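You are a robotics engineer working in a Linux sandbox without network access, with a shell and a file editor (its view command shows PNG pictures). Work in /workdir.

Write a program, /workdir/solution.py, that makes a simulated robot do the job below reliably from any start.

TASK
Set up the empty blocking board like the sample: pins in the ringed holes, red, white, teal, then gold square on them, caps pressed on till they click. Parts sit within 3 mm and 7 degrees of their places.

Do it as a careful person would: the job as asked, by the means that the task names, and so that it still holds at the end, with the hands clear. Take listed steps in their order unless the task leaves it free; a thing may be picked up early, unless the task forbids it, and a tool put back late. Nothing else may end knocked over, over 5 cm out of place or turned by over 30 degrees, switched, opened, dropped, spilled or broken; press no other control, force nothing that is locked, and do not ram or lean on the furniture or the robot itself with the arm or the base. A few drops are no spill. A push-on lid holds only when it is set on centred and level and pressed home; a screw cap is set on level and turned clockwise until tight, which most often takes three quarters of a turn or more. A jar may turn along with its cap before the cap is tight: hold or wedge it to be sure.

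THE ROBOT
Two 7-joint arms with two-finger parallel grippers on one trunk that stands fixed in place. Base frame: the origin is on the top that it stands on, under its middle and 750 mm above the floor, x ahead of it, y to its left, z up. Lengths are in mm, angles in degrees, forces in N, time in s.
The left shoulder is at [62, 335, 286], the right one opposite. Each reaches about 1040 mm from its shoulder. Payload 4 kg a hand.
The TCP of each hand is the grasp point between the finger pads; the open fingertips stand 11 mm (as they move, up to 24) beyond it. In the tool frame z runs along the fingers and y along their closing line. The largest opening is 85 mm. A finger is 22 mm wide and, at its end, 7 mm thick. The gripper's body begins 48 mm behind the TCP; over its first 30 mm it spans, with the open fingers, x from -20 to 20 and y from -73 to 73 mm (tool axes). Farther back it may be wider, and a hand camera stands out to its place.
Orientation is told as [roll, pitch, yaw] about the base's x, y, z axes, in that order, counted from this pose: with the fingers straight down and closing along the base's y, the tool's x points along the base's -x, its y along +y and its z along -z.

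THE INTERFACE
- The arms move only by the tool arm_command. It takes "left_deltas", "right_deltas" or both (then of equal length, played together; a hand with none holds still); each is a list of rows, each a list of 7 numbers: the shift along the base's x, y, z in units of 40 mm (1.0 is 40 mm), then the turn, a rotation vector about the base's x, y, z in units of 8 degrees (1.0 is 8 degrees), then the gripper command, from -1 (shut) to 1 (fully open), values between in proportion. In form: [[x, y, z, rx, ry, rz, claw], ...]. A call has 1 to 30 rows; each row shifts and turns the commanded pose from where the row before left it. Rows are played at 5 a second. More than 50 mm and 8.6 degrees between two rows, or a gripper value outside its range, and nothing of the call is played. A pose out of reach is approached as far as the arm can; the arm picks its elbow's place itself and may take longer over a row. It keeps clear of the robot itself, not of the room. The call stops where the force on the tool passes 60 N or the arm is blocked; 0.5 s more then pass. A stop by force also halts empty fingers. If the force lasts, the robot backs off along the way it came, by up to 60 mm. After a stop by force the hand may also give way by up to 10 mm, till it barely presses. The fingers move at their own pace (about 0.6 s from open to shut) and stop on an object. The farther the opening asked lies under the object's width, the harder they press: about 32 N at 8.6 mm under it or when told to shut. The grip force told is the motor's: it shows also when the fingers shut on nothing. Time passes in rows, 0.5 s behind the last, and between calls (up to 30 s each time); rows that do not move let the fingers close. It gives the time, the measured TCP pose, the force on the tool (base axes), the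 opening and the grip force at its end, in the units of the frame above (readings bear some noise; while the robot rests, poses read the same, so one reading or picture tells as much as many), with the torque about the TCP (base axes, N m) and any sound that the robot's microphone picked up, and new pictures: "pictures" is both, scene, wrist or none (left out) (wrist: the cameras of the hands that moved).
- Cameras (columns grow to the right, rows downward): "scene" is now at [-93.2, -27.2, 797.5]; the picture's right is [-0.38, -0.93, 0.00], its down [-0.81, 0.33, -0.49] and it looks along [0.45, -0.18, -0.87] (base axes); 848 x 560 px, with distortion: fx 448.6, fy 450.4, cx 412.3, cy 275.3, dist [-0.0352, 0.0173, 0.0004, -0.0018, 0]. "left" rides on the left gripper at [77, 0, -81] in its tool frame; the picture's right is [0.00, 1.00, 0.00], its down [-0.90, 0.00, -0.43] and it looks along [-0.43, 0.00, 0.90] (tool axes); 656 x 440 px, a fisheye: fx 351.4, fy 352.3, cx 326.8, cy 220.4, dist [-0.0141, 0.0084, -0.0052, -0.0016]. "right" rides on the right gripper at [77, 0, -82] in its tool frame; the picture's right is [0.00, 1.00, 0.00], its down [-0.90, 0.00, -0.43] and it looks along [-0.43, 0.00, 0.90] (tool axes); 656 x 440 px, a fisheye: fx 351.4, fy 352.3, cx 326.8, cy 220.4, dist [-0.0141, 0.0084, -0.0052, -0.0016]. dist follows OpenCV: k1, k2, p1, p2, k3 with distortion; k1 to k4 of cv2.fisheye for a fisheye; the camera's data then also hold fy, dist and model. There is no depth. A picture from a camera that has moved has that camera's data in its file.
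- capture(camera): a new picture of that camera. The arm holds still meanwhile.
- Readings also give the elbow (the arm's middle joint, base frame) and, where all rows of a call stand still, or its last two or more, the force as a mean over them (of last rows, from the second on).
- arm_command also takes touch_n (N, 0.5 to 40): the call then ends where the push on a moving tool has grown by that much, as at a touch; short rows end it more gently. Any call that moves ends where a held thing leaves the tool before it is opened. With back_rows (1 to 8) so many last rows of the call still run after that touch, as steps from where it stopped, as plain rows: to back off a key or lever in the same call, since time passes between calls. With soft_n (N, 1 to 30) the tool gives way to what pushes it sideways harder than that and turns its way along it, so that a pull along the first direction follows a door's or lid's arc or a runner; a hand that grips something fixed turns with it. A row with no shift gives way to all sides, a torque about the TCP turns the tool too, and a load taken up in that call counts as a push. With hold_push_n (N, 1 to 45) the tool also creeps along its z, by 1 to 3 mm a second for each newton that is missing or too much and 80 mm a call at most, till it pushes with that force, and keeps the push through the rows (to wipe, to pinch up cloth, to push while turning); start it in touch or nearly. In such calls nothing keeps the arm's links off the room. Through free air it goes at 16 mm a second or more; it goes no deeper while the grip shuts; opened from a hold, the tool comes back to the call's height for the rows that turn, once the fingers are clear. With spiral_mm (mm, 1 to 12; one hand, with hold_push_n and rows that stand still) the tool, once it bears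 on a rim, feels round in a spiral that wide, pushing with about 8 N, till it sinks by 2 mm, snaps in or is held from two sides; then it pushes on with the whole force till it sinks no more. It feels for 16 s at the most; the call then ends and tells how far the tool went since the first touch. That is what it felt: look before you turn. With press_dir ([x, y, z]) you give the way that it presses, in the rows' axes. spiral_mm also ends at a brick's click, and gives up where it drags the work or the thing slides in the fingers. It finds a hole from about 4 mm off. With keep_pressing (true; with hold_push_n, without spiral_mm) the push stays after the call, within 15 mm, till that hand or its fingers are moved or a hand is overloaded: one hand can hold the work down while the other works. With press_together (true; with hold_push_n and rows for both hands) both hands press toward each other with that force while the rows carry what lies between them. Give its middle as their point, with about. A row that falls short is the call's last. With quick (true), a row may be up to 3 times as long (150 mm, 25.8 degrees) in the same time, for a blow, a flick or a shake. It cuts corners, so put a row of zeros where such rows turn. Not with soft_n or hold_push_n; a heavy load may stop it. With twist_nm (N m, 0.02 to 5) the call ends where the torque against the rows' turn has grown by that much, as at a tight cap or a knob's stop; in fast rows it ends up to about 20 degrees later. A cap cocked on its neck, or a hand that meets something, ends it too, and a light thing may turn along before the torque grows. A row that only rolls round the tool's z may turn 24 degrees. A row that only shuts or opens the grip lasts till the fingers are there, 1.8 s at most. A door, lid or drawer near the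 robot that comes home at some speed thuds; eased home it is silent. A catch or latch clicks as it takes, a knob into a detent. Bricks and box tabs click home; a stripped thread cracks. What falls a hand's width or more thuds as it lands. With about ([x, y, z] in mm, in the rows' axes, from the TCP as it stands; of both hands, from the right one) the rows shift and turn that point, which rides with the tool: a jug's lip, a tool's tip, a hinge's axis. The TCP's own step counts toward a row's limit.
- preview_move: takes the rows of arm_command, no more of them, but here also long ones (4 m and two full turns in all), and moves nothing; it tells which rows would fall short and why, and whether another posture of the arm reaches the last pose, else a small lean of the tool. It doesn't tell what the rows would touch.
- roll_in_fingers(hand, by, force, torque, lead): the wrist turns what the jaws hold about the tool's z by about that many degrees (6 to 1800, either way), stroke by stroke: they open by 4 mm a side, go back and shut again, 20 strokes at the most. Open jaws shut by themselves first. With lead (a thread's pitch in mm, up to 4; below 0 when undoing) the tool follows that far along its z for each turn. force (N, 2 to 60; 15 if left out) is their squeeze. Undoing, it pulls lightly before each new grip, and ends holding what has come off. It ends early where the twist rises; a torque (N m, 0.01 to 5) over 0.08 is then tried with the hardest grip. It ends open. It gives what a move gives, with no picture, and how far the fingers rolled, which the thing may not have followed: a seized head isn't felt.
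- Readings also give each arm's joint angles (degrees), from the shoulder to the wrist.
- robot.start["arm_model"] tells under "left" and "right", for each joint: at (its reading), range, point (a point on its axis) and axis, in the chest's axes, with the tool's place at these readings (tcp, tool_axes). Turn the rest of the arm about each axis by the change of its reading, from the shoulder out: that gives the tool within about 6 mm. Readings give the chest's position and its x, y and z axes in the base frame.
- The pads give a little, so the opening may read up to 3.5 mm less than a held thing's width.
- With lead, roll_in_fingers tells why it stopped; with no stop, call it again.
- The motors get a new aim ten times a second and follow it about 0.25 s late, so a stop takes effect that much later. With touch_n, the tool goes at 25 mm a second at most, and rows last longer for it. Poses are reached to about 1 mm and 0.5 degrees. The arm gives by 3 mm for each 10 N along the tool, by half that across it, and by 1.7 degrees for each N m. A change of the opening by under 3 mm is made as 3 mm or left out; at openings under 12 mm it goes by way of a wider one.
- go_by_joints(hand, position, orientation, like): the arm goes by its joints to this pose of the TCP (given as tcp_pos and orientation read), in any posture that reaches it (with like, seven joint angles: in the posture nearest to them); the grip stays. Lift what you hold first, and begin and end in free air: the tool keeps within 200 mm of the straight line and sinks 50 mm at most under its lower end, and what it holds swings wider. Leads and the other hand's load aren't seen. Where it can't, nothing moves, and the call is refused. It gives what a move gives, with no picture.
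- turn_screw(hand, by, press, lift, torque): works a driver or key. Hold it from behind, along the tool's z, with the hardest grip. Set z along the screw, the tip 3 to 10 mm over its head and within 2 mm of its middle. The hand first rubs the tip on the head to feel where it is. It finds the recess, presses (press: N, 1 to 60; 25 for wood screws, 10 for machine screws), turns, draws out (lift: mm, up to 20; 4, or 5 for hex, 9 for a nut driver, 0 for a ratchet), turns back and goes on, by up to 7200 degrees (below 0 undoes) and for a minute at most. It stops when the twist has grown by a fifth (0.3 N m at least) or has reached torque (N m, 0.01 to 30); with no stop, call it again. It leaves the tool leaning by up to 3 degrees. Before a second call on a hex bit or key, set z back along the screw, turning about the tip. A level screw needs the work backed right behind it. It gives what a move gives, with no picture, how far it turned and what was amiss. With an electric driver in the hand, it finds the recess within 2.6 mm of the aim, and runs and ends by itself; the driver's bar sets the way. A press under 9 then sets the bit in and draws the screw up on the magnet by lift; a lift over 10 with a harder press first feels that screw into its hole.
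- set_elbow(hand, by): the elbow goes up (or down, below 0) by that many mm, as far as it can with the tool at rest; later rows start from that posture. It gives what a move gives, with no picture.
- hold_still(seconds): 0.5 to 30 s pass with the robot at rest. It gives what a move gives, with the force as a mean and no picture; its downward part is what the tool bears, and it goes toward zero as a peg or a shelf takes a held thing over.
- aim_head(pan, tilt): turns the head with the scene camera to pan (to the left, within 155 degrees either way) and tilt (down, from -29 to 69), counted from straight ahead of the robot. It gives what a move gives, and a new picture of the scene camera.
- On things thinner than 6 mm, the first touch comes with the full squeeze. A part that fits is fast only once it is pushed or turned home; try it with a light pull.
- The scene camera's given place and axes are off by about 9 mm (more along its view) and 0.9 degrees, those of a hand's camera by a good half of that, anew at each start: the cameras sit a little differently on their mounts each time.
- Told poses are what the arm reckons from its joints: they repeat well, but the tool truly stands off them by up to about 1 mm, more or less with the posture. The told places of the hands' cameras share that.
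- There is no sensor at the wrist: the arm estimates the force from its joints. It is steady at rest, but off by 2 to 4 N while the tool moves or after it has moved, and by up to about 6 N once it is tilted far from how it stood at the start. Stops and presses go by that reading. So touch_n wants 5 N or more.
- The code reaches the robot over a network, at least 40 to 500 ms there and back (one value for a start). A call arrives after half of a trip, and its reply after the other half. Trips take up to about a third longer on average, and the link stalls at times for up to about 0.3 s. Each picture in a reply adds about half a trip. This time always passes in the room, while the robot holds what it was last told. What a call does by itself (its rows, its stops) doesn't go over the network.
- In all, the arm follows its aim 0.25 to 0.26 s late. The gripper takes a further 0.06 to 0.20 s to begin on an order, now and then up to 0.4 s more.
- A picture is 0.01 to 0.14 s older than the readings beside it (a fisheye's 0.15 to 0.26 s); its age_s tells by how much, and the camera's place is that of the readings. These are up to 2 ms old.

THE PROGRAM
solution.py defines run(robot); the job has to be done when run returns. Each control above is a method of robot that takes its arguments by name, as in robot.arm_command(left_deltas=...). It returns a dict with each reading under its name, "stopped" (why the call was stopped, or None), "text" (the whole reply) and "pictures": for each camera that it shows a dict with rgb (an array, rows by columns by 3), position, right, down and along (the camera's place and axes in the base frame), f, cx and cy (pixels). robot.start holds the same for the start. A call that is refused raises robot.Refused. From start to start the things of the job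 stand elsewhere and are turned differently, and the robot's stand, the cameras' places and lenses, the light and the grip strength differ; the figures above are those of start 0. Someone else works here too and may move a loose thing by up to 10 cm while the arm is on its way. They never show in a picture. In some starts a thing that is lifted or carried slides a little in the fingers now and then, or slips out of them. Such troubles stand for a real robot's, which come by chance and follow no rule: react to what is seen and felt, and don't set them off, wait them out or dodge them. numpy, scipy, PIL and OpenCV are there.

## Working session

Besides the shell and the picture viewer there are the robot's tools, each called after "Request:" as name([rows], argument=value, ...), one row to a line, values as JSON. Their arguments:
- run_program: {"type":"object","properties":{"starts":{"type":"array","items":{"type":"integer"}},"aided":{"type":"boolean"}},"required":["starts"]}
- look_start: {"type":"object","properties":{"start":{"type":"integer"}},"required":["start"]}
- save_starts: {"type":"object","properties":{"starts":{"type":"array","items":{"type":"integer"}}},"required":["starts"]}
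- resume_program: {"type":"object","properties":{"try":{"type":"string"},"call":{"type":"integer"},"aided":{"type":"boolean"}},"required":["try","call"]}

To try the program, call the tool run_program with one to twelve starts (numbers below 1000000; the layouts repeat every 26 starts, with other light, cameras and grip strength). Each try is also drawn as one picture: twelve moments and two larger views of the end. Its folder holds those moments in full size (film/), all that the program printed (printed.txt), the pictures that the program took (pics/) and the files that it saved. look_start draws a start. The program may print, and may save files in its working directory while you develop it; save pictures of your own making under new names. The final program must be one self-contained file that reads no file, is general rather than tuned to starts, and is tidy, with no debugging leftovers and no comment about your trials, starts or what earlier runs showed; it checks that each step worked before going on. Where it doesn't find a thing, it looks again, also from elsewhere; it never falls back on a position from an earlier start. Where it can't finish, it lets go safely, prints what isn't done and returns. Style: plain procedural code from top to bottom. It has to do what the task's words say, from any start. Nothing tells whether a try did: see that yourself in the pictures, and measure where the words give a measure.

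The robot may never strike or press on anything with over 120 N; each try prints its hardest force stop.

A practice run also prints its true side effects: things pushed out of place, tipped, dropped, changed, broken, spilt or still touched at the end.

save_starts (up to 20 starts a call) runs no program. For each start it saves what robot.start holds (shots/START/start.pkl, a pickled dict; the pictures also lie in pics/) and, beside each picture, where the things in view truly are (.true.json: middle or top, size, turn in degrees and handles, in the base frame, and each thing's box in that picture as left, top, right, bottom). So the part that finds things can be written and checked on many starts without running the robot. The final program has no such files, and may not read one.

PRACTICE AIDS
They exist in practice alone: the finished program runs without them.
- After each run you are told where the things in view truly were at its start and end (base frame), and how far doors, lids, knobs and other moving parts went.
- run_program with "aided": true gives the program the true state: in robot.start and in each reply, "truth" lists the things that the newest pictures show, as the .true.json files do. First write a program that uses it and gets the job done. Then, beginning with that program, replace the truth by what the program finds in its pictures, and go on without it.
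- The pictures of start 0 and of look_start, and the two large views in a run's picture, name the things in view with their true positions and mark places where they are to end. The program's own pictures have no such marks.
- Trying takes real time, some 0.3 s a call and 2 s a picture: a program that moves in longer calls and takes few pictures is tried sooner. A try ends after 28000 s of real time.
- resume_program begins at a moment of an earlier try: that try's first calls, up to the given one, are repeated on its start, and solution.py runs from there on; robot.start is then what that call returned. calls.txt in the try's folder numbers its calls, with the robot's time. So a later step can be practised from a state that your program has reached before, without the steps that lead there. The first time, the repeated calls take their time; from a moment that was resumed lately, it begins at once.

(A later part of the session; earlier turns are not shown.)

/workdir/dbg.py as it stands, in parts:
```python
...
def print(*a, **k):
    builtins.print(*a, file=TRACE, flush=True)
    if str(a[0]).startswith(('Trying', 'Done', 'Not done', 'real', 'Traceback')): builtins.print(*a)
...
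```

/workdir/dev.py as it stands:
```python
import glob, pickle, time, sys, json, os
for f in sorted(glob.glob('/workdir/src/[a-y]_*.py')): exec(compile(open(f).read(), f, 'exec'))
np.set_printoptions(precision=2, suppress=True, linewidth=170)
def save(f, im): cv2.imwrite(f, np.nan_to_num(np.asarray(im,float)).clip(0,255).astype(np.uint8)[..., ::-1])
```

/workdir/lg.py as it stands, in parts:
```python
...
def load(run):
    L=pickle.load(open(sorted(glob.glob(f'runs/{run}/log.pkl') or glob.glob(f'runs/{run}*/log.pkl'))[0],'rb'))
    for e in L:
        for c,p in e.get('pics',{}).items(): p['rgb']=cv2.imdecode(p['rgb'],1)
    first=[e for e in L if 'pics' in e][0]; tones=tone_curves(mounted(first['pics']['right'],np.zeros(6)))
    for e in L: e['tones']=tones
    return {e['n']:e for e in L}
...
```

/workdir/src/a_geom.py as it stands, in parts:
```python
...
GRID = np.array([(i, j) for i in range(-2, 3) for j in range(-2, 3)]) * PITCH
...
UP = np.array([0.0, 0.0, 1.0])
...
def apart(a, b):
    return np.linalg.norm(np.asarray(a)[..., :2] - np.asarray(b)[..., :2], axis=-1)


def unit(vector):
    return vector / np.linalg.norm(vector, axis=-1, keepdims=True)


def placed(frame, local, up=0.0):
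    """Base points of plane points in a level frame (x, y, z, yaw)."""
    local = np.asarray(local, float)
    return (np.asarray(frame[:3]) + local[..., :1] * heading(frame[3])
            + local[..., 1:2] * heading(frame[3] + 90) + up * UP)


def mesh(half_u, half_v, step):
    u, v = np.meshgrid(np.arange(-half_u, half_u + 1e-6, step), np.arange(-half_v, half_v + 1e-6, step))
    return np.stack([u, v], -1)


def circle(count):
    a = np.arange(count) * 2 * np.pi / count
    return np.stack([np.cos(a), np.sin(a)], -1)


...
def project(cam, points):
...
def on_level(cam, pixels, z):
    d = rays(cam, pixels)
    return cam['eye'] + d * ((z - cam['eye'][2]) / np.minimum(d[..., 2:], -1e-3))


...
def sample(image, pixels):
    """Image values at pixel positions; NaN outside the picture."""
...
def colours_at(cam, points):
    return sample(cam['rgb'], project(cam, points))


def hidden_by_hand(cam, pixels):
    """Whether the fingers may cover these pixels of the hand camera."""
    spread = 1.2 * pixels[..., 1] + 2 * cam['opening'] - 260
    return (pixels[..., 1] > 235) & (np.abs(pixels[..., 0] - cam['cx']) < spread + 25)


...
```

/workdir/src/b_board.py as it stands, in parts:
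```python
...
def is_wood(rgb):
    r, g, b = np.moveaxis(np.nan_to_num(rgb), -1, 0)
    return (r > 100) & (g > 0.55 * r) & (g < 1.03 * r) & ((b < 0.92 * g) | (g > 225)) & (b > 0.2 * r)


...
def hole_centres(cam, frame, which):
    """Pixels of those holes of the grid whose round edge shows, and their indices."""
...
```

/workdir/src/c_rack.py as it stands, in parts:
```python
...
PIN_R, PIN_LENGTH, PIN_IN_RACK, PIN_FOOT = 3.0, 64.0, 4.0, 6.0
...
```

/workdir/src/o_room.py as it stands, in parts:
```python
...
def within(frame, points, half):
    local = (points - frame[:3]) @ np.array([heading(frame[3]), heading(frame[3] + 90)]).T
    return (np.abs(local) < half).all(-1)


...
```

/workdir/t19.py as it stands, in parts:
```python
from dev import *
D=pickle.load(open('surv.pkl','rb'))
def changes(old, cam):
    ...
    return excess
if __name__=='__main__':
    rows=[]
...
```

View /tmp/a.png

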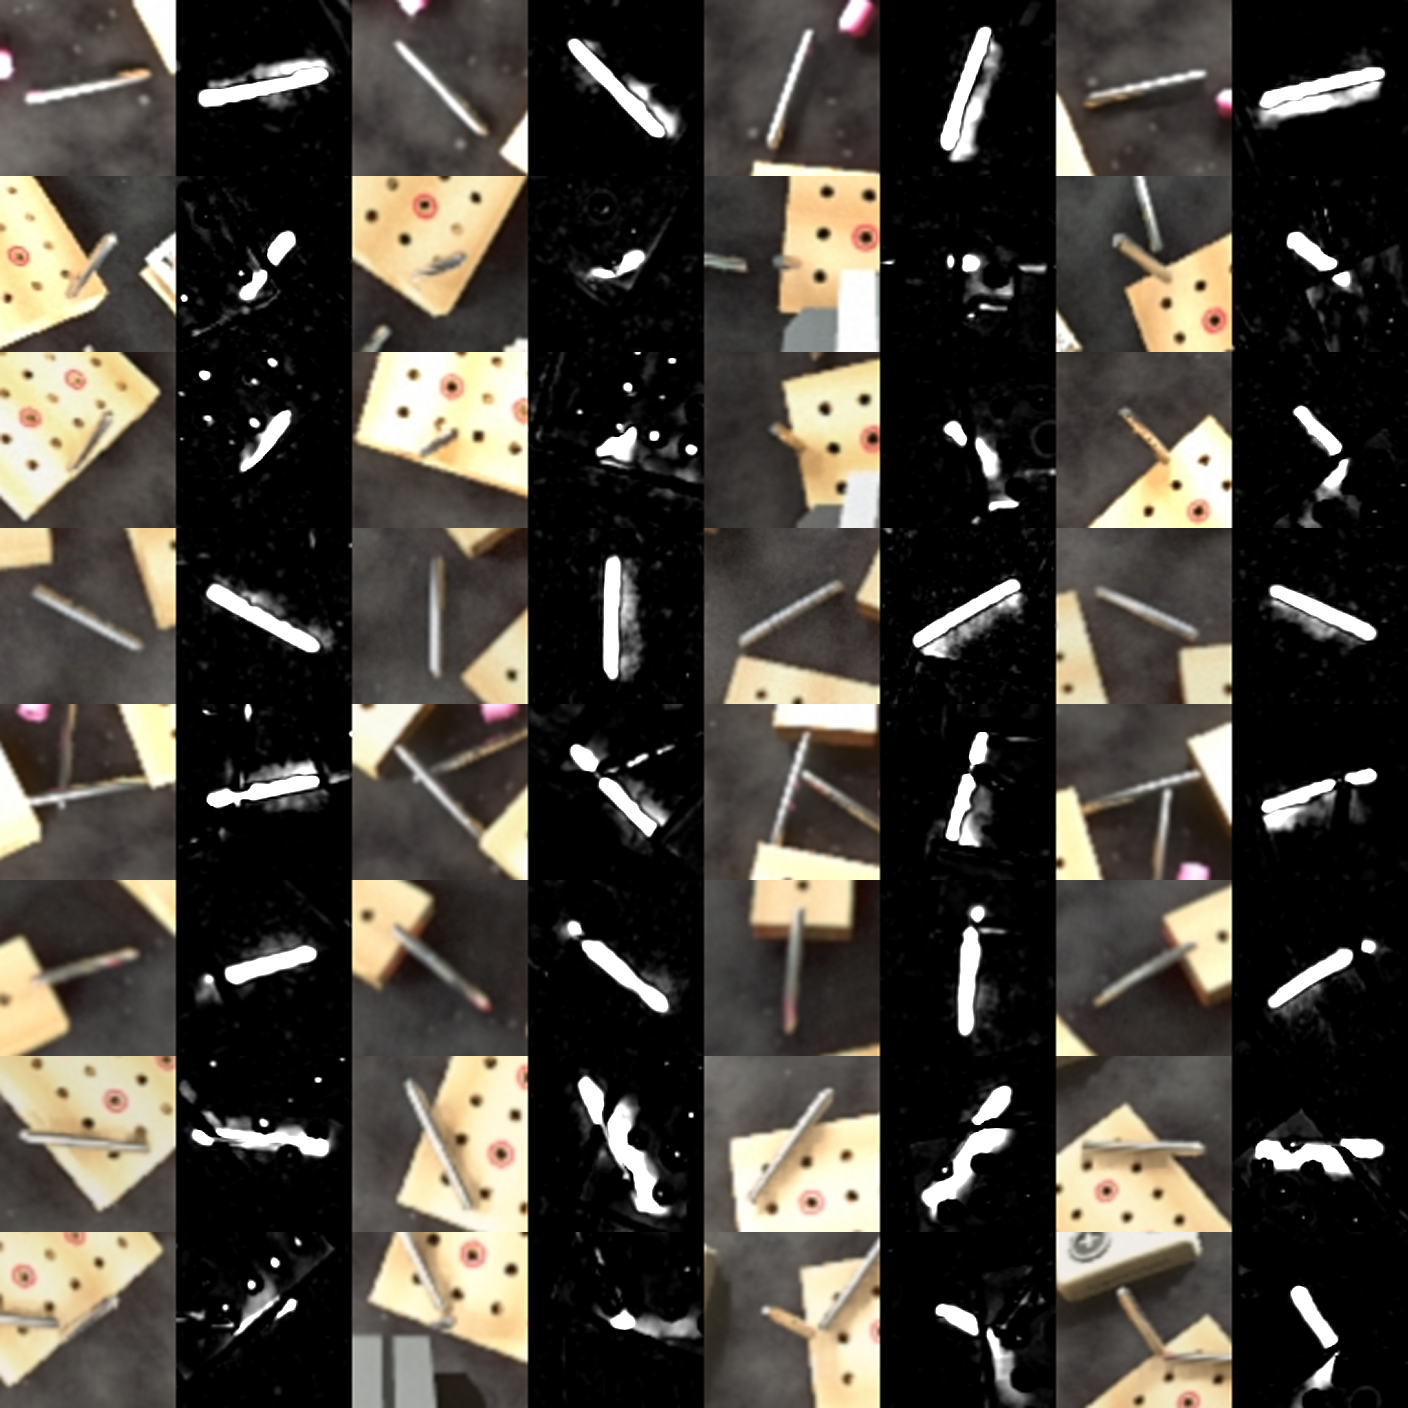

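```bash
cd /workdir; cat > t20.py <<'E'
from dev import *
D=pickle.load(open('surv.pkl','rb'))
ROD_ALONG, ROD_ACROSS = np.arange(-40.0, 41.0, 4.0), np.array([-6, -1.5, 0, 1.5, 6])
ROD_WEIGHTS = np.outer(np.abs(ROD_ALONG) < 31, [-0.4, 1, 1, 1, -0.4]) / 45 - np.outer(np.abs(ROD_ALONG) > 34, [0, 1, 1, 1, 0]) / 60
UNKNOWN = 0.25

def changes(old, cam, known):
    """The camera with a picture of how much (0 to 1) has changed since an old one from the same pose, known rods aside."""
    pixels = np.indices(cam['rgb'].shape[1::-1]).T
    now = cv2.GaussianBlur(cam['rgb'].astype(np.float32), (0, 0), 0.7)
    then = cv2.GaussianBlur(colours_at(old, on_level(cam, pixels, 10.0)), (0, 0), 0.5)
    hidden = np.isnan(then[..., 0]) | hidden_by_hand(cam, pixels)
    then = np.where(hidden[..., None], now, then)
    then += cv2.medianBlur(np.clip(now - then + 128.5, 0, 255).astype(np.uint8), 25) - np.float32(128)
    near = cv2.getStructuringElement(cv2.MORPH_ELLIPSE, (5, 5))
    low, high = cv2.erode(then, near), cv2.dilate(then, near)
    change = np.tanh(np.linalg.norm(now - np.clip(now, low, high), axis=-1) / 30)
    change = np.maximum(change, UNKNOWN * np.clip((high - low).max(-1) / 60 - 1, 0, 1))
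    for ends in project(cam, known).round().astype(int):
        cv2.line(change, *ends.tolist(), 0.5 * UNKNOWN, 9)
    return dict(cam, change=np.where(hidden, np.nan, change))

def agreed(scores):
    """The geometric mean of the scores of some views; a view that has none counts as doubtful."""
    return np.exp(np.log(np.maximum(np.nan_to_num(scores, nan=UNKNOWN), 0.05)).mean(0))

def rod_score(cams, rods):
    scores = []
    for cam in cams:
        sides = unit(np.cross(rods[:, 3:], rods[:, :3] - cam['eye']))
        points = (rods[:, None, None, :3] + ROD_ALONG[:, None, None] * rods[:, None, None, 3:]
                  + ROD_ACROSS[:, None] * sides[:, None, None])
        scores.append((np.nan_to_num(sample(cam['change'], project(cam, points)), nan=UNKNOWN) * ROD_WEIGHTS).sum((1, 2)))
    return agreed(scores)

def best_rod(cams, rods, freedom):
    chance = np.random.default_rng(0)
    for spread in (2.0, 1.4, 1.0, 0.7, 0.5, 0.3, 0.2, 0.1):
        scores = rod_score(cams, rods)
        best = rods[np.argsort(-scores)[:10]]
        rods = np.resize(best, (300, 6)) + spread * chance.normal(size=(300, 6)) * freedom
        rods[:, 3:] = unit(rods[:, 3:])
        rods[:, :3] += 2 * spread * chance.normal(size=(300, 1)) * rods[:, 3:] * freedom[:3]
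    return best[0], scores.max()

def new_rod(cams, middle):
    plane = placed([*middle, 0], mesh(280, 280, 2.5)).reshape(-1, 3)
    spots = np.concatenate([plane + z * UP for z in np.arange(3, 85, 4.0)])
    score = agreed([sample(cam['change'], project(cam, spots)) for cam in cams])
    spots = spots[np.argsort(-score)[:200]]
    a, b = np.nonzero(np.triu(np.abs(np.linalg.norm(spots[:, None] - spots, axis=-1) - 40) < 25))
    a,b=a[::len(a)//2000+1],b[::len(a)//2000+1]
    free = np.c_[(spots[a] + spots[b]) / 2, unit(spots[a] - spots[b])]
    fits=[]
    if len(free): fits.append(best_rod(cams, free, [1, 1, 1, 0.03, 0.03, 0.03]))
    up = np.concatenate([np.c_[spots[:, :2], np.tile([foot + PIN_LENGTH / 2, 0, 0, 1], (len(spots), 1))] for foot in (0, 5, 21)])
    fits.append(best_rod(cams, up, [1, 1, 0, 0, 0, 0]))
    return fits
if __name__=='__main__':
  for d in D:
    if sys.argv[1:] and d['name'] not in sys.argv[1:]: continue
    known=[p for p in d['pins']+d['gone'] if p['tilt']<10 and 34<p['centre'][2]<40]
    lost=[p for p in d['pins'] if p not in known]
    known=np.array([[np.array(p['centre'])-18*UP,np.array(p['centre'])+32*UP] for p in known]).reshape(-1,2,3)
    t=time.time()
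    cams=[changes(o,n,known) for o,n in zip(d['old'],d['new'])]
    fits=new_rod(cams,np.r_[(d['board'][:2]+d['rack'][:2])/2,0])
    txt=''
    for rod,q in fits:
        txt+=' | %.2f %s tilt %.0f'%(q,rod[:3].round(0),np.degrees(np.arccos(abs(rod[5]))))
        if lost:
            p=min(lost,key=lambda p:apart(p['centre'],rod)); e=rod[:3]-p['centre']
            txt+=' err %s %.1f'%((e-rod[3:]*(e@rod[3:])).round(1),e@rod[3:])
    print(d['name'],[(p['centre'][2],p['tilt']) for p in lost],txt,'%.1fs'%(time.time()-t))
E
python3 t20.py
```

```text
230:72 []  | 0.25 [ 198. -368.    7.] tilt 47 | 0.21 [537. -50.  37.] tilt 0 1.9s
230:96 [(3.0, 90)]  | 0.91 [ 424. -130.    6.] tilt 88 err [-0.5  0.5  2.8] 1.8 | 0.25 [ 403. -150.   32.] tilt 0 err [-20.  -18.2   0. ] 29.0 1.3s
230:147 [(3.0, 90)]  | 0.78 [ 469. -120.    2.] tilt 89 err [-0.3 -0.  -1. ] 3.1 | 0.52 [ 482. -137.   32.] tilt 0 err [ 12.6 -13.6   0. ] 29.0 1.5s
513:72 [(3.0, 90)]  | 0.36 [ 342. -203.   12.] tilt 88 err [2.8 3.4 8.9] 0.0 | 0.21 [ 332. -190.   32.] tilt 0 err [-6.6 15.7  0. ] 29.0 1.3s
513:96 [(3.0, 90)]  | 0.92 [ 486. -112.    4.] tilt 89 err [-1.9  1.7  1. ] 0.0 | 0.20 [502. -95.  32.] tilt 0 err [14.3 18.5  0. ] 29.0 1.6s
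513:147 [(54.0, 0)]  | 0.50 [ 381. -240.   59.] tilt 4 err [-2.1  2.8  0.3] 4.7 | 0.47 [ 381. -241.   53.] tilt 0 err [-2.3  0.8  0. ] -1.0 1.3s
527:99 [(3.0, 90)]  | 0.90 [ 399. -120.    3.] tilt 89 err [-1.4  1.5  0.2] -1.7 | 0.24 [470. -60.  32.] tilt 0 err [70.7 62.8  0. ] 29.0 1.4s
527:123 [(54.0, 0)]  | 0.79 [ 349. -180.   59.] tilt 2 err [-2.3  3.   0.1] -5.0 | 0.73 [ 349. -180.   53.] tilt 0 err [-2.2  3.   0. ] -1.0 1.4s
527:147 [(3.0, 90), (3.0, 90)]  | 0.53 [ 349. -181.   56.] tilt 4 err [23.3 31.7  0.5] -52.7 | 0.51 [ 350. -182.   53.] tilt 0 err [25.9 28.4  0. ] 50.0 1.2s
528:102 [(3.0, 90)]  | 0.77 [ 445. -194.    7.] tilt 81 err [1.1 0.2 3.7] 1.8 | 0.35 [ 448. -115.   32.] tilt 0 err [ 2.6 80.9  0. ] 29.0 1.7s
528:126 [(3.0, 90)]  | 0.94 [386. -67.   6.] tilt 88 err [-0.2  2.9  2.7] -0.2 | 0.28 [390. -70.  32.] tilt 0 err [4.4 0.1 0. ] 29.0 1.2s
528:150 [(3.0, 90)]  | 0.84 [344. -68.   7.] tilt 88 err [0.8 1.2 4.5] 2.7 | 0.37 [338. -66.  32.] tilt 0 err [-7.2  4.7  0. ] 29.0 1.8s
529:72 [(3.0, 90)]  | 0.93 [431. -81.   5.] tilt 89 err [-0.3  1.3  2.1] -1.7 | 0.22 [405. -90.  32.] tilt 0 err [-24.8  -6.8   0. ] 29.0 1.2s
529:95 []  | 0.20 [ 218. -350.   30.] tilt 46 | 0.15 [ 391. -136.   32.] tilt 0 1.8s
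529:146 [(3.0, 90)]  | 0.53 [ 268. -127.    6.] tilt 89 err [ 0.2 -0.2  2.7] 1.5 | 0.28 [ 282. -104.   32.] tilt 0 err [15.1 24.1  0. ] 29.0 1.3s
530:100 [(3.0, 90)]  | 0.66 [ 335. -156.    8.] tilt 83 err [-0.2  0.7  4.9] 0.9 | 0.41 [ 352. -173.   32.] tilt 0 err [ 15.9 -15.6   0. ] 29.0 1.7s
530:124 [(3.0, 90)]  | 0.81 [ 451. -130.    6.] tilt 89 err [-2.2 -0.7  3. ] 0.7 | 0.45 [ 467. -149.   32.] tilt 0 err [ 14.1 -18.8   0. ] 29.0 1.2s
530:148 [(7.0, 98)]  | 0.81 [ 431. -113.    9.] tilt 77 err [-1.   0.4  2.3] 0.3 | 0.35 [448. -99.  32.] tilt 0 err [15.7 15.3  0. ] 25.0 1.7s
531:73 [(3.0, 90)]  | 0.55 [ 362. -202.    4.] tilt 86 err [0.5 1.2 0.7] -2.0 | 0.33 [ 381. -209.   32.] tilt 0 err [20.7 -7.   0. ] 29.0 1.4s
531:97 [(14.0, 113)]  | 0.88 [ 455. -147.   10.] tilt 58 err [ 0.4 -0.  -0.3] -7.6 | 0.44 [ 468. -133.   32.] tilt 0 err [8.7 9.  0. ] 18.0 1.7s
531:148 [(6.0, 96)]  | 0.50 [ 343. -169.    8.] tilt 28 err [ 0.7  0.2 -0.3] 2.8 | 0.33 [ 349. -158.   32.] tilt 0 err [ 6.7 12.5  0. ] 26.0 1.9s
532:72 [(3.0, 90)]  | 0.79 [389. -66.   2.] tilt 82 err [ 0.1  0.7 -1.8] 4.0 | 0.42 [366. -51.  32.] tilt 0 err [-25.5  17.5   0. ] 29.0 1.4s
532:96 [(25.0, 90)]  | 0.71 [ 354. -133.   23.] tilt 85 err [ 1.5 -2.2 -2.4] 2.6 | 0.49 [ 356. -134.   32.] tilt 0 err [ 6.  -1.6  0. ] 7.0 1.8s
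532:147 [(54.0, 0)]  | 0.50 [572. -64.  10.] tilt 36 err [176.3   7.6 100.5] -179.6 | 0.38 [ 319. -147.   53.] tilt 0 err [ 2.8 -4.6  0. ] -1.0 1.8s
533:72 []  | 0.23 [ 269. -379.    3.] tilt 42 | 0.16 [ 441. -173.   37.] tilt 0 1.4s
533:123 [(3.0, 90)]  | 0.92 [ 448. -113.    5.] tilt 88 err [-1.7  1.1  2. ] -0.6 | 0.29 [495. -37.  32.] tilt 0 err [45.8 77.5  0. ] 29.0 1.6s
533:147 []  | 0.24 [ 297. -356.   47.] tilt 43 | 0.18 [ 292. -360.   32.] tilt 0 2.1s
534:71 [(25.0, 90)]  | 0.81 [364. -98.  25.] tilt 86 err [ 1.8 -2.  -0.3] 2.8 | 0.48 [ 360. -101.   32.] tilt 0 err [-3.9 -6.9  0. ] 7.0 1.5s
534:95 []  | 0.23 [ 197. -207.   24.] tilt 39 | 0.17 [ 171. -216.   53.] tilt 0 1.7s
534:145 []  | 0.44 [545.  16.  12.] tilt 34 | 0.37 [ 411. -152.   32.] tilt 0 1.9s
535:98 [(3.0, 90)]  | 0.35 [ 302. -135.    6.] tilt 83 err [-0.1  2.9  3.1] -3.4 | 0.19 [569. -49.  32.] tilt 0 err [263.8  89.4   0. ] 29.0 1.3s
535:122 [(3.0, 90)]  | 0.41 [602. -25.  12.] tilt 42 err [238.2  18.1 127.2] -160.0 | 0.27 [598. -32.  32.] tilt 0 err [289.9 103.    0. ] 29.0 1.6s
535:146 [(3.0, 90), (3.0, 90)]  | 0.56 [306. -92.   4.] tilt 89 err [-0.8  2.8  0.6] -0.5 | 0.25 [ 336. -112.   53.] tilt 0 err [ 28.8 -17.5   0. ] 50.0 1.9s
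536:117 [(3.0, 90)]  | 0.92 [ 461. -129.    7.] tilt 89 err [-0.9  0.2  4.3] 0.1 | 0.36 [ 462. -124.   32.] tilt 0 err [-0.3  4.8  0. ] 29.0 1.3s
536:144 [(3.0, 90)]  | 0.86 [ 582. -161.    3.] tilt 83 err [ 0.2  0.2 -0.3] 4.2 | 0.35 [ 566. -153.   32.] tilt 0 err [-17.8  10.7   0. ] 29.0 1.6s
536:168 [(6.0, 84)]  | 0.90 [ 475. -127.    8.] tilt 85 err [ 0.3 -0.   2.4] -0.0 | 0.35 [ 453. -145.   32.] tilt 0 err [-21.7 -18.4   0. ] 26.0 1.6s
```

```bash
cd /workdir; cat > t21.py <<'E'
from t20 import *
rows=[]
for a in sys.argv[1:]:
    name,_,at=a.partition('@')
    d=[d for d in D if d['name']==name][0]
    known=[p for p in d['pins']+d['gone'] if p['tilt']<10 and 34<p['centre'][2]<40]
    lost=[p for p in d['pins'] if p not in known]
    known=np.array([[np.array(p['centre'])-18*UP,np.array(p['centre'])+32*UP] for p in known]).reshape(-1,2,3)
    p=np.array(eval(at) if at else lost[-1]['centre'],float); row=[]
    for o,n in zip(d['old'],d['new']):
        c=changes(o,n,known)['change']; px=tuple(map(float,project(n,p)))
        row+=[cv2.getRectSubPix(n['rgb'],(80,80),px),np.dstack([cv2.getRectSubPix(np.nan_to_num(c,nan=.25).astype(np.float32),(80,80),px)*255]*3)]
    rows.append(cv2.resize(np.hstack(row).astype(np.float32),None,fx=2.2,fy=2.2,interpolation=cv2.INTER_CUBIC))
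save('/tmp/a.png',np.vstack(rows))
E
python3 t21.py 513:72 535:98 532:147@572,-64,10 534:145@545,16,12 531:148 531:73
```

```text
(no output)
```

View /tmp/a.png

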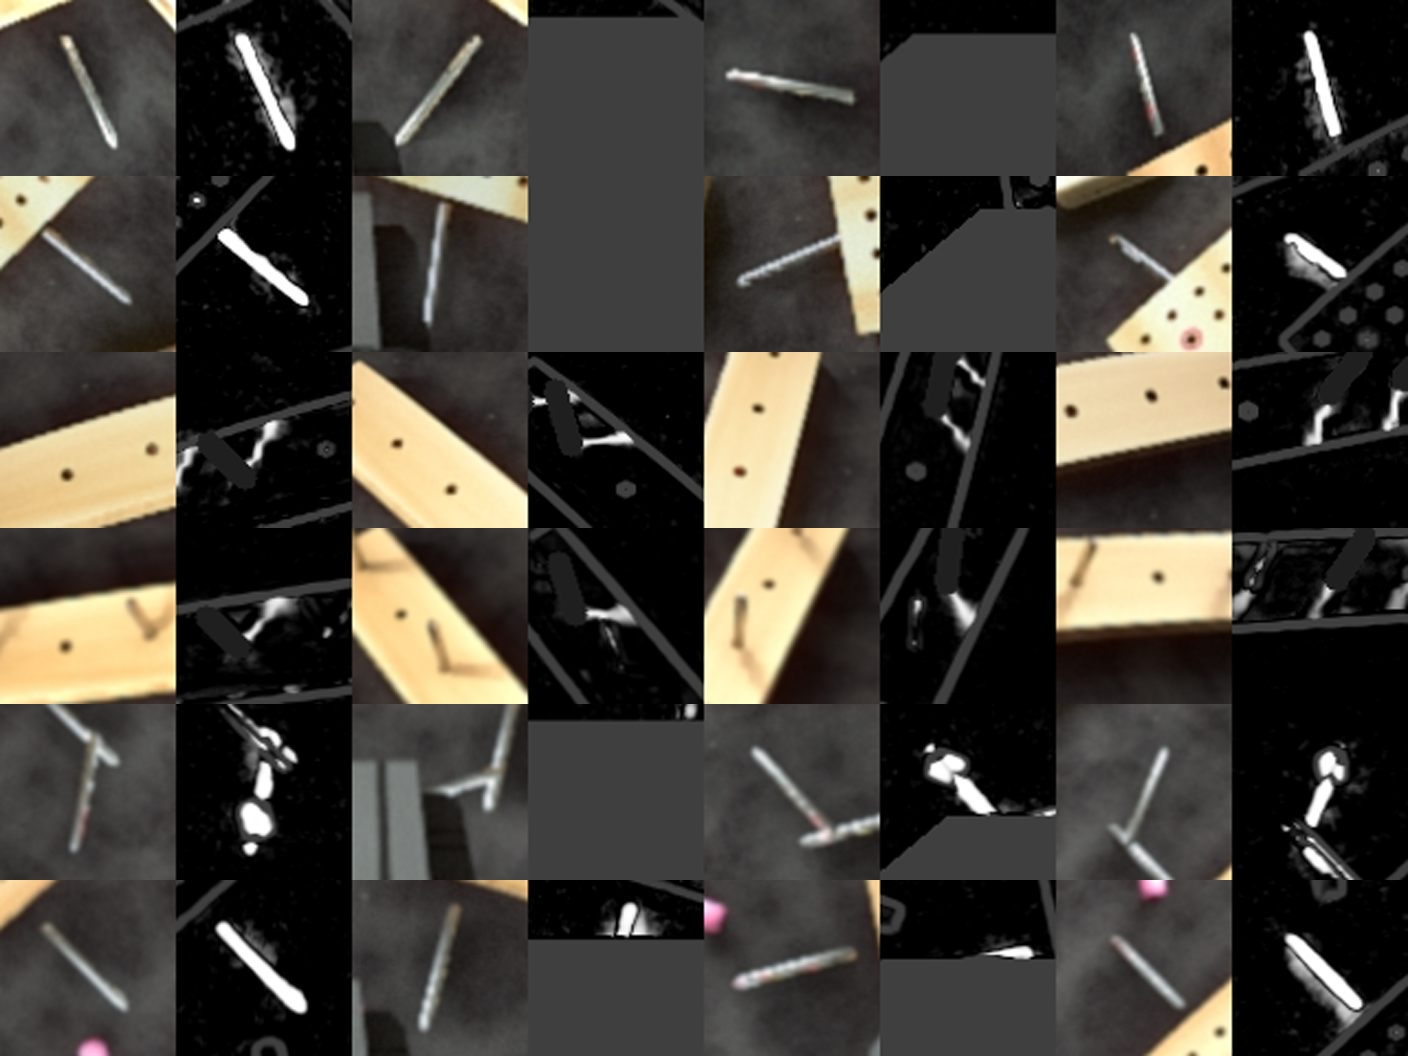

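```bash
cd /workdir; cat > t22.py <<'E'
from t20 import *
P=[];Q=[]
for d in D:
    known=[p for p in d['pins']+d['gone'] if p['tilt']<10 and 34<p['centre'][2]<40]
    if len(d['gone'])!=len([p for p in d['gone'] if p in known]): continue
    lost=[p for p in d['pins'] if p not in known]
    for o,n in zip(d['old'],d['new']):
        pixels = np.indices(n['rgb'].shape[1::-1]).T
        now = cv2.GaussianBlur(n['rgb'].astype(np.float32), (0, 0), 0.7)
        then = np.nan_to_num(cv2.GaussianBlur(colours_at(o, on_level(n, pixels, 10.0)), (0, 0), 0.5))
        kn=np.array([[np.array(p['centre'])-18*UP,np.array(p['centre'])+32*UP] for p in known]).reshape(-1,2,3)
        c=changes(o,n,kn)['change']; m=(c>0.6)&is_wood(then)&(now[...,0]<then[...,0])
        pin=np.zeros(c.shape,np.uint8); near=pin.copy()
        for p in lost:
            if p['tilt']<5:
                e=project(n,np.array(p['centre'])+np.array([-30*UP,30*UP])).round().astype(int); cv2.line(pin,*e.tolist(),1,5)
            cv2.circle(near,project(n,np.array(p['centre'])).round().astype(int).tolist(),50,1,-1)
        onb=within(d['board'],on_level(n,pixels,22.),55)
        f=lambda m: np.c_[now[m][:,0]/then[m][:,0], now[m][:,2]/now[m][:,0]-then[m][:,2]/then[m][:,0], now[m][:,1]/now[m][:,0]-then[m][:,1]/then[m][:,0]]
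        a,b=f(m&(pin>0)),f(m&(near==0)&onb)
        if len(a)>10: print(d['name'],'pin',len(a),np.percentile(a,[20,50,80],axis=0).T.ravel())
        if len(b)>25: print(d['name'],'   shadow',len(b),np.percentile(b,[20,50,80],axis=0).T.ravel())
E
python3 t22.py
```

```text
230:72    shadow 83 [ 0.79  0.88  0.95 -0.16 -0.11 -0.05 -0.15 -0.12 -0.07]
230:72    shadow 62 [ 0.55  0.69  0.86 -0.09 -0.04  0.05 -0.11 -0.04  0.01]
230:96    shadow 35 [ 0.75  0.78  0.86  0.02  0.04  0.07 -0.01  0.02  0.03]
230:96    shadow 116 [ 0.55  0.68  0.81 -0.09 -0.01  0.04 -0.09 -0.04 -0.01]
230:147    shadow 58 [ 0.73  0.9   0.96 -0.2  -0.11 -0.03 -0.17 -0.12 -0.05]
230:147    shadow 48 [ 0.63  0.81  1.   -0.13 -0.09 -0.02 -0.06 -0.04  0.  ]
230:147    shadow 38 [ 0.99  1.    1.   -0.24 -0.21 -0.17 -0.01 -0.    0.  ]
513:96    shadow 97 [ 0.55  0.69  0.78 -0.13 -0.06 -0.02 -0.09 -0.03 -0.01]
513:96    shadow 57 [ 0.52  0.59  0.68 -0.23 -0.15 -0.08 -0.16 -0.1  -0.06]
513:147 pin 70 [ 0.68  0.81  0.88 -0.06 -0.02  0.07 -0.07 -0.05 -0.  ]
513:147    shadow 48 [ 0.54  0.71  0.81 -0.17 -0.04  0.01 -0.07  0.    0.03]
513:147 pin 95 [ 0.53  0.7   0.85 -0.04  0.    0.16 -0.08 -0.04  0.02]
513:147 pin 31 [ 0.68  0.76  0.88 -0.11 -0.09 -0.07 -0.06 -0.05 -0.04]
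527:99    shadow 53 [ 0.83  0.89  0.95 -0.11 -0.07 -0.03 -0.08 -0.05 -0.02]
527:99    shadow 44 [ 0.64  0.96  0.96 -0.29 -0.28 -0.07 -0.12 -0.12 -0.04]
527:99    shadow 145 [ 0.94  0.96  0.98 -0.28 -0.22 -0.12 -0.17 -0.14 -0.12]
527:123 pin 164 [ 0.59  0.77  0.93 -0.22 -0.17 -0.13 -0.12 -0.1  -0.08]
527:123 pin 85 [ 0.56  0.67  0.82 -0.13 -0.03  0.01 -0.14 -0.09 -0.04]
527:123    shadow 32 [ 0.68  0.81  0.91 -0.05 -0.01  0.03 -0.03 -0.    0.03]
528:102    shadow 50 [ 0.92  0.93  0.94 -0.16 -0.15 -0.13 -0.11 -0.1  -0.09]
528:102    shadow 59 [ 0.93  0.94  0.95 -0.15 -0.14 -0.13 -0.1  -0.1  -0.09]
528:126    shadow 31 [ 0.72  0.81  0.86 -0.07 -0.05 -0.02 -0.03 -0.01  0.01]
529:72    shadow 65 [ 0.54  0.63  0.72 -0.11 -0.05 -0.03 -0.07 -0.03 -0.01]
529:72    shadow 45 [ 0.53  0.68  0.79 -0.13 -0.05  0.03 -0.1  -0.02  0.02]
529:95    shadow 32 [ 0.66  0.78  0.83 -0.1  -0.03 -0.01 -0.09 -0.01  0.01]
529:146    shadow 42 [ 0.69  0.74  0.83 -0.1  -0.07 -0.03 -0.08 -0.05 -0.01]
530:100    shadow 107 [ 0.94  0.95  0.96 -0.27 -0.25 -0.19 -0.13 -0.12 -0.09]
530:100    shadow 102 [ 0.99  1.    1.   -0.25 -0.22 -0.19 -0.11 -0.09 -0.07]
530:124    shadow 51 [ 0.65  0.82  0.87 -0.05 -0.01  0.02 -0.04 -0.02  0.02]
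530:148    shadow 57 [ 0.71  0.8   0.86 -0.09 -0.04 -0.02 -0.12 -0.07 -0.02]
530:148    shadow 64 [ 0.56  0.78  0.9  -0.11 -0.07  0.   -0.09 -0.05  0.  ]
531:73    shadow 41 [ 0.79  0.86  0.91 -0.05 -0.04  0.   -0.04 -0.    0.02]
531:97    shadow 55 [ 0.76  0.84  0.89 -0.05 -0.03 -0.   -0.06 -0.01  0.03]
531:148    shadow 33 [ 0.68  0.77  0.83 -0.06 -0.02  0.   -0.01  0.01  0.03]
531:148    shadow 35 [ 0.72  0.8   0.87 -0.07 -0.04  0.01 -0.03  0.01  0.05]
532:72    shadow 38 [ 0.62  0.7   0.78 -0.1  -0.04  0.01 -0.05 -0.02  0.  ]
532:96    shadow 40 [ 0.49  0.62  0.71 -0.16 -0.05  0.03 -0.09 -0.03  0.03]
532:147 pin 18 [ 0.86  0.89  0.92 -0.22 -0.21 -0.2  -0.13 -0.12 -0.11]
532:147    shadow 51 [ 0.79  0.86  0.91 -0.08 -0.05 -0.02 -0.05 -0.03 -0.01]
532:147    shadow 46 [ 0.97  0.98  0.98 -0.17 -0.17 -0.15 -0.11 -0.1  -0.09]
532:147    shadow 154 [ 0.94  0.97  0.98 -0.22 -0.19 -0.15 -0.14 -0.13 -0.12]
532:147    shadow 65 [ 0.87  0.87  0.89 -0.11 -0.1  -0.08 -0.09 -0.08 -0.07]
533:72    shadow 38 [ 0.59  0.64  0.71 -0.18 -0.09 -0.05 -0.09 -0.03 -0.01]
533:123    shadow 37 [ 0.6   0.73  0.83 -0.14 -0.09 -0.03 -0.06 -0.02  0.01]
533:147    shadow 48 [ 0.65  0.72  0.81 -0.12 -0.09 -0.04 -0.09 -0.04 -0.02]
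534:95    shadow 64 [ 0.73  0.78  0.83 -0.06 -0.03 -0.01 -0.08 -0.02  0.01]
534:145    shadow 86 [ 0.73  0.8   0.86 -0.06 -0.03 -0.01 -0.05 -0.02  0.01]
534:145    shadow 123 [ 0.76  0.83  0.88 -0.11 -0.09 -0.07 -0.11 -0.1  -0.09]
534:145    shadow 96 [ 0.85  0.87  0.91 -0.09 -0.08 -0.08 -0.08 -0.08 -0.07]
534:145    shadow 115 [ 0.79  0.84  0.87 -0.16 -0.15 -0.14 -0.18 -0.17 -0.16]
535:98    shadow 32 [ 0.63  0.7   0.77 -0.1  -0.05 -0.02 -0.06 -0.01  0.01]
535:122    shadow 34 [ 0.58  0.74  0.8  -0.12 -0.05  0.01 -0.05 -0.01  0.02]
535:122    shadow 71 [ 0.6   0.74  0.95 -0.14 -0.07 -0.02 -0.08 -0.02  0.02]
536:117    shadow 83 [ 0.78  0.81  0.85 -0.21 -0.15 -0.03 -0.17 -0.14 -0.04]
536:117    shadow 163 [ 0.76  0.77  0.8  -0.31 -0.2  -0.16 -0.2  -0.18 -0.13]
536:117    shadow 141 [ 0.75  0.79  0.83 -0.26 -0.22 -0.12 -0.18 -0.16 -0.11]
536:144    shadow 32 [ 0.81  0.88  0.93 -0.01  0.01  0.03 -0.01  0.01  0.03]
536:168    shadow 34 [ 0.81  0.86  0.91 -0.06 -0.03 -0.01 -0.05 -0.02 -0.01]
```

```bash
cd /workdir; sed -n 40,101p src/b_board.py; cat > t23.py <<'E'
from t20 import *
seen=set()
for d in D:
    s=d['name'][:3]
    if s in seen: continue
    seen.add(s); out=[]
    for n in d['new']:
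        idx,px=hole_centres(n,d['board'],np.arange(25))[:2]
        out.append((len(idx),np.median(px-project(n,placed(d['board'],GRID[idx])),axis=0).round(1)) if len(idx) else None)
    print(s,out)
E
python3 t23.py
```

```text
                frame[:3] = cam['eye'] + (frame[:3] - cam['eye']) * PITCH / abs(pace)
                wood = is_wood(colours_at(cam, placed(frame, mesh(48, 48, 12)))).mean()
                found.append((counts[k] + 4 * wood, frame))
    found.sort(key=lambda item: -item[0])
    kept = []
    for count, frame in found:
        if all(np.linalg.norm(frame[:2] - other[:2]) > 90 for _, other in kept):
            kept.append((count, frame))
    return kept


def hole_centres(cam, frame, which):
    """Pixels of those holes of the grid whose round edge shows, and their indices."""
    spokes, radii = circle(24), np.arange(1.4, 5.2, 0.15)
    local = GRID[which, None, None] + spokes[:, None] * radii[:, None]
    profiles = sample(cam['rgb'][..., 0], project(cam, placed(frame, local)))
    radius, strength = steepest(profiles, radii)
    kept, centres = [], []
    for k, r, s, profile in zip(which, radius, strength, np.nan_to_num(profiles)):
        use = (s > 0.12 * profile[:, -1].max() + 3) & (profile[:, -1] > 0.55 * profile[:, -1].max())
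        design = np.c_[spokes, np.ones(len(spokes))]
        for slack in (0.8, 0.45, 0.3):
            if use.sum() < 18:
                break
            fit = np.linalg.lstsq(design[use], r[use], rcond=None)[0]
            use &= np.abs(design @ fit - r) < slack
        else:
            if use.sum() >= 18 and -1.1 < fit[2] - HOLE_R < 0.7:
                kept.append(k)
                centres.append(GRID[k] + fit[:2])
    return np.array(kept, int), project(cam, placed(frame, np.reshape(centres, (-1, 2))))


def fit_board(cam, frame, which=np.arange(25)):
    """The board's frame refined on its holes, with the holes used; None if too few agree."""
    for _ in range(3):
        kept, pixels = hole_centres(cam, frame, which)
        if len(kept) < 4:
            return None
        level = frame[2]
        fit = least_squares(lambda f: np.r_[(project(cam, placed(f, GRID[kept])) - pixels).ravel(),
                                            0.03 * (f[2] - level)], frame, loss='soft_l1', f_scale=0.5)
        frame = fit.x
    good = np.linalg.norm(fit.fun[:-1].reshape(-1, 2), axis=1) < 1.8
    if good.sum() < 4 or np.ptp(GRID[kept[good]], axis=0).min() == 0:
        return None
    return frame, kept[good], pixels[good]


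def solve_mount(views):
    """The error of the hand camera's mount, from views (picture, frame, holes, pixels) of the board.

    Each view may be off a little by itself, as the arm is. Also gives the board's frame and the worst view's offset."""
    def misfit(x):
        own = x[10:].reshape(-1, 6)
        out = [x[:3] / 8, x[3:6] / 0.6, [(x[8] - BOARD_TOP) / 0.5], (own / np.repeat([0.5, 0.1], 3)).ravel()]
        for (picture, frame, kept, pixels), extra in zip(views, own):
            board = np.r_[x[6:9], frame[3] + wrap(x[9] - frame[3], 90)]
            out.append((project(mounted(picture, x[:6] + extra), placed(board, GRID[kept])) - pixels).ravel() / 0.25)
        return np.concatenate(out)
    x = least_squares(misfit, np.r_[np.zeros(6), views[0][1], np.zeros(6 * len(views))]).x
    return x[:6], x[6:10], np.linalg.norm(x[10:].reshape(-1, 6)[:, :3], axis=1).max()
230 [(3, array([ 0.3, -0.2])), (8, array([0.2, 0.4])), (14, array([-0.6,  0.3])), (17, array([ 0.2, -0.3]))]
513 [(6, array([0.1, 0.6])), (17, array([0.1, 0.1])), (16, array([ 0.1, -0.4])), (23, array([ 0.5, -0.5]))]
527 [(1, array([0.5, 0.4])), (8, array([0.2, 0.4])), (14, array([-0.4,  0.4])), (15, array([ 0.2, -0.1]))]
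528 [(2, array([-0.1,  0.2])), (11, array([-0.4, -0.1])), (11, array([-0. , -0.4])), (9, array([ 0.4, -0.5]))]
529 [(4, array([0.1, 0.2])), (19, array([-0.,  0.])), (17, array([-0.2, -0.3])), (19, array([ 0.1, -0.5]))]
530 [(1, array([-0.7, -0.6])), (14, array([-0.5, -0.5])), (14, array([ 0.1, -0.4])), (19, array([-0.4, -0.4]))]
531 [(1, array([-0.8,  0.3])), (10, array([-0.6,  0.2])), (7, array([-0.2,  0. ])), (16, array([0.3, 0.7]))]
532 [None, (14, array([-0.8,  0.1])), (16, array([-0.9,  0.2])), (9, array([-0.2,  0.8]))]
533 [(11, array([-0.1,  0.6])), (18, array([-0.6,  0.3])), (17, array([-0.5,  0.1])), (18, array([-0.4,  0.1]))]
534 [(3, array([-0.1, -0.3])), (11, array([-0.1, -0. ])), (9, array([-0.3, -0.1])), (12, array([-0.2, -0.4]))]
535 [(7, array([-0.5, -0.1])), (13, array([-0.4, -0.4])), (14, array([ 0.3, -0.5])), (15, array([0.5, 0.1]))]
536 [None, (7, array([-0.2, -0.3])), (17, array([-0.4, -0.2])), (15, array([-0.4, -0.2]))]
```

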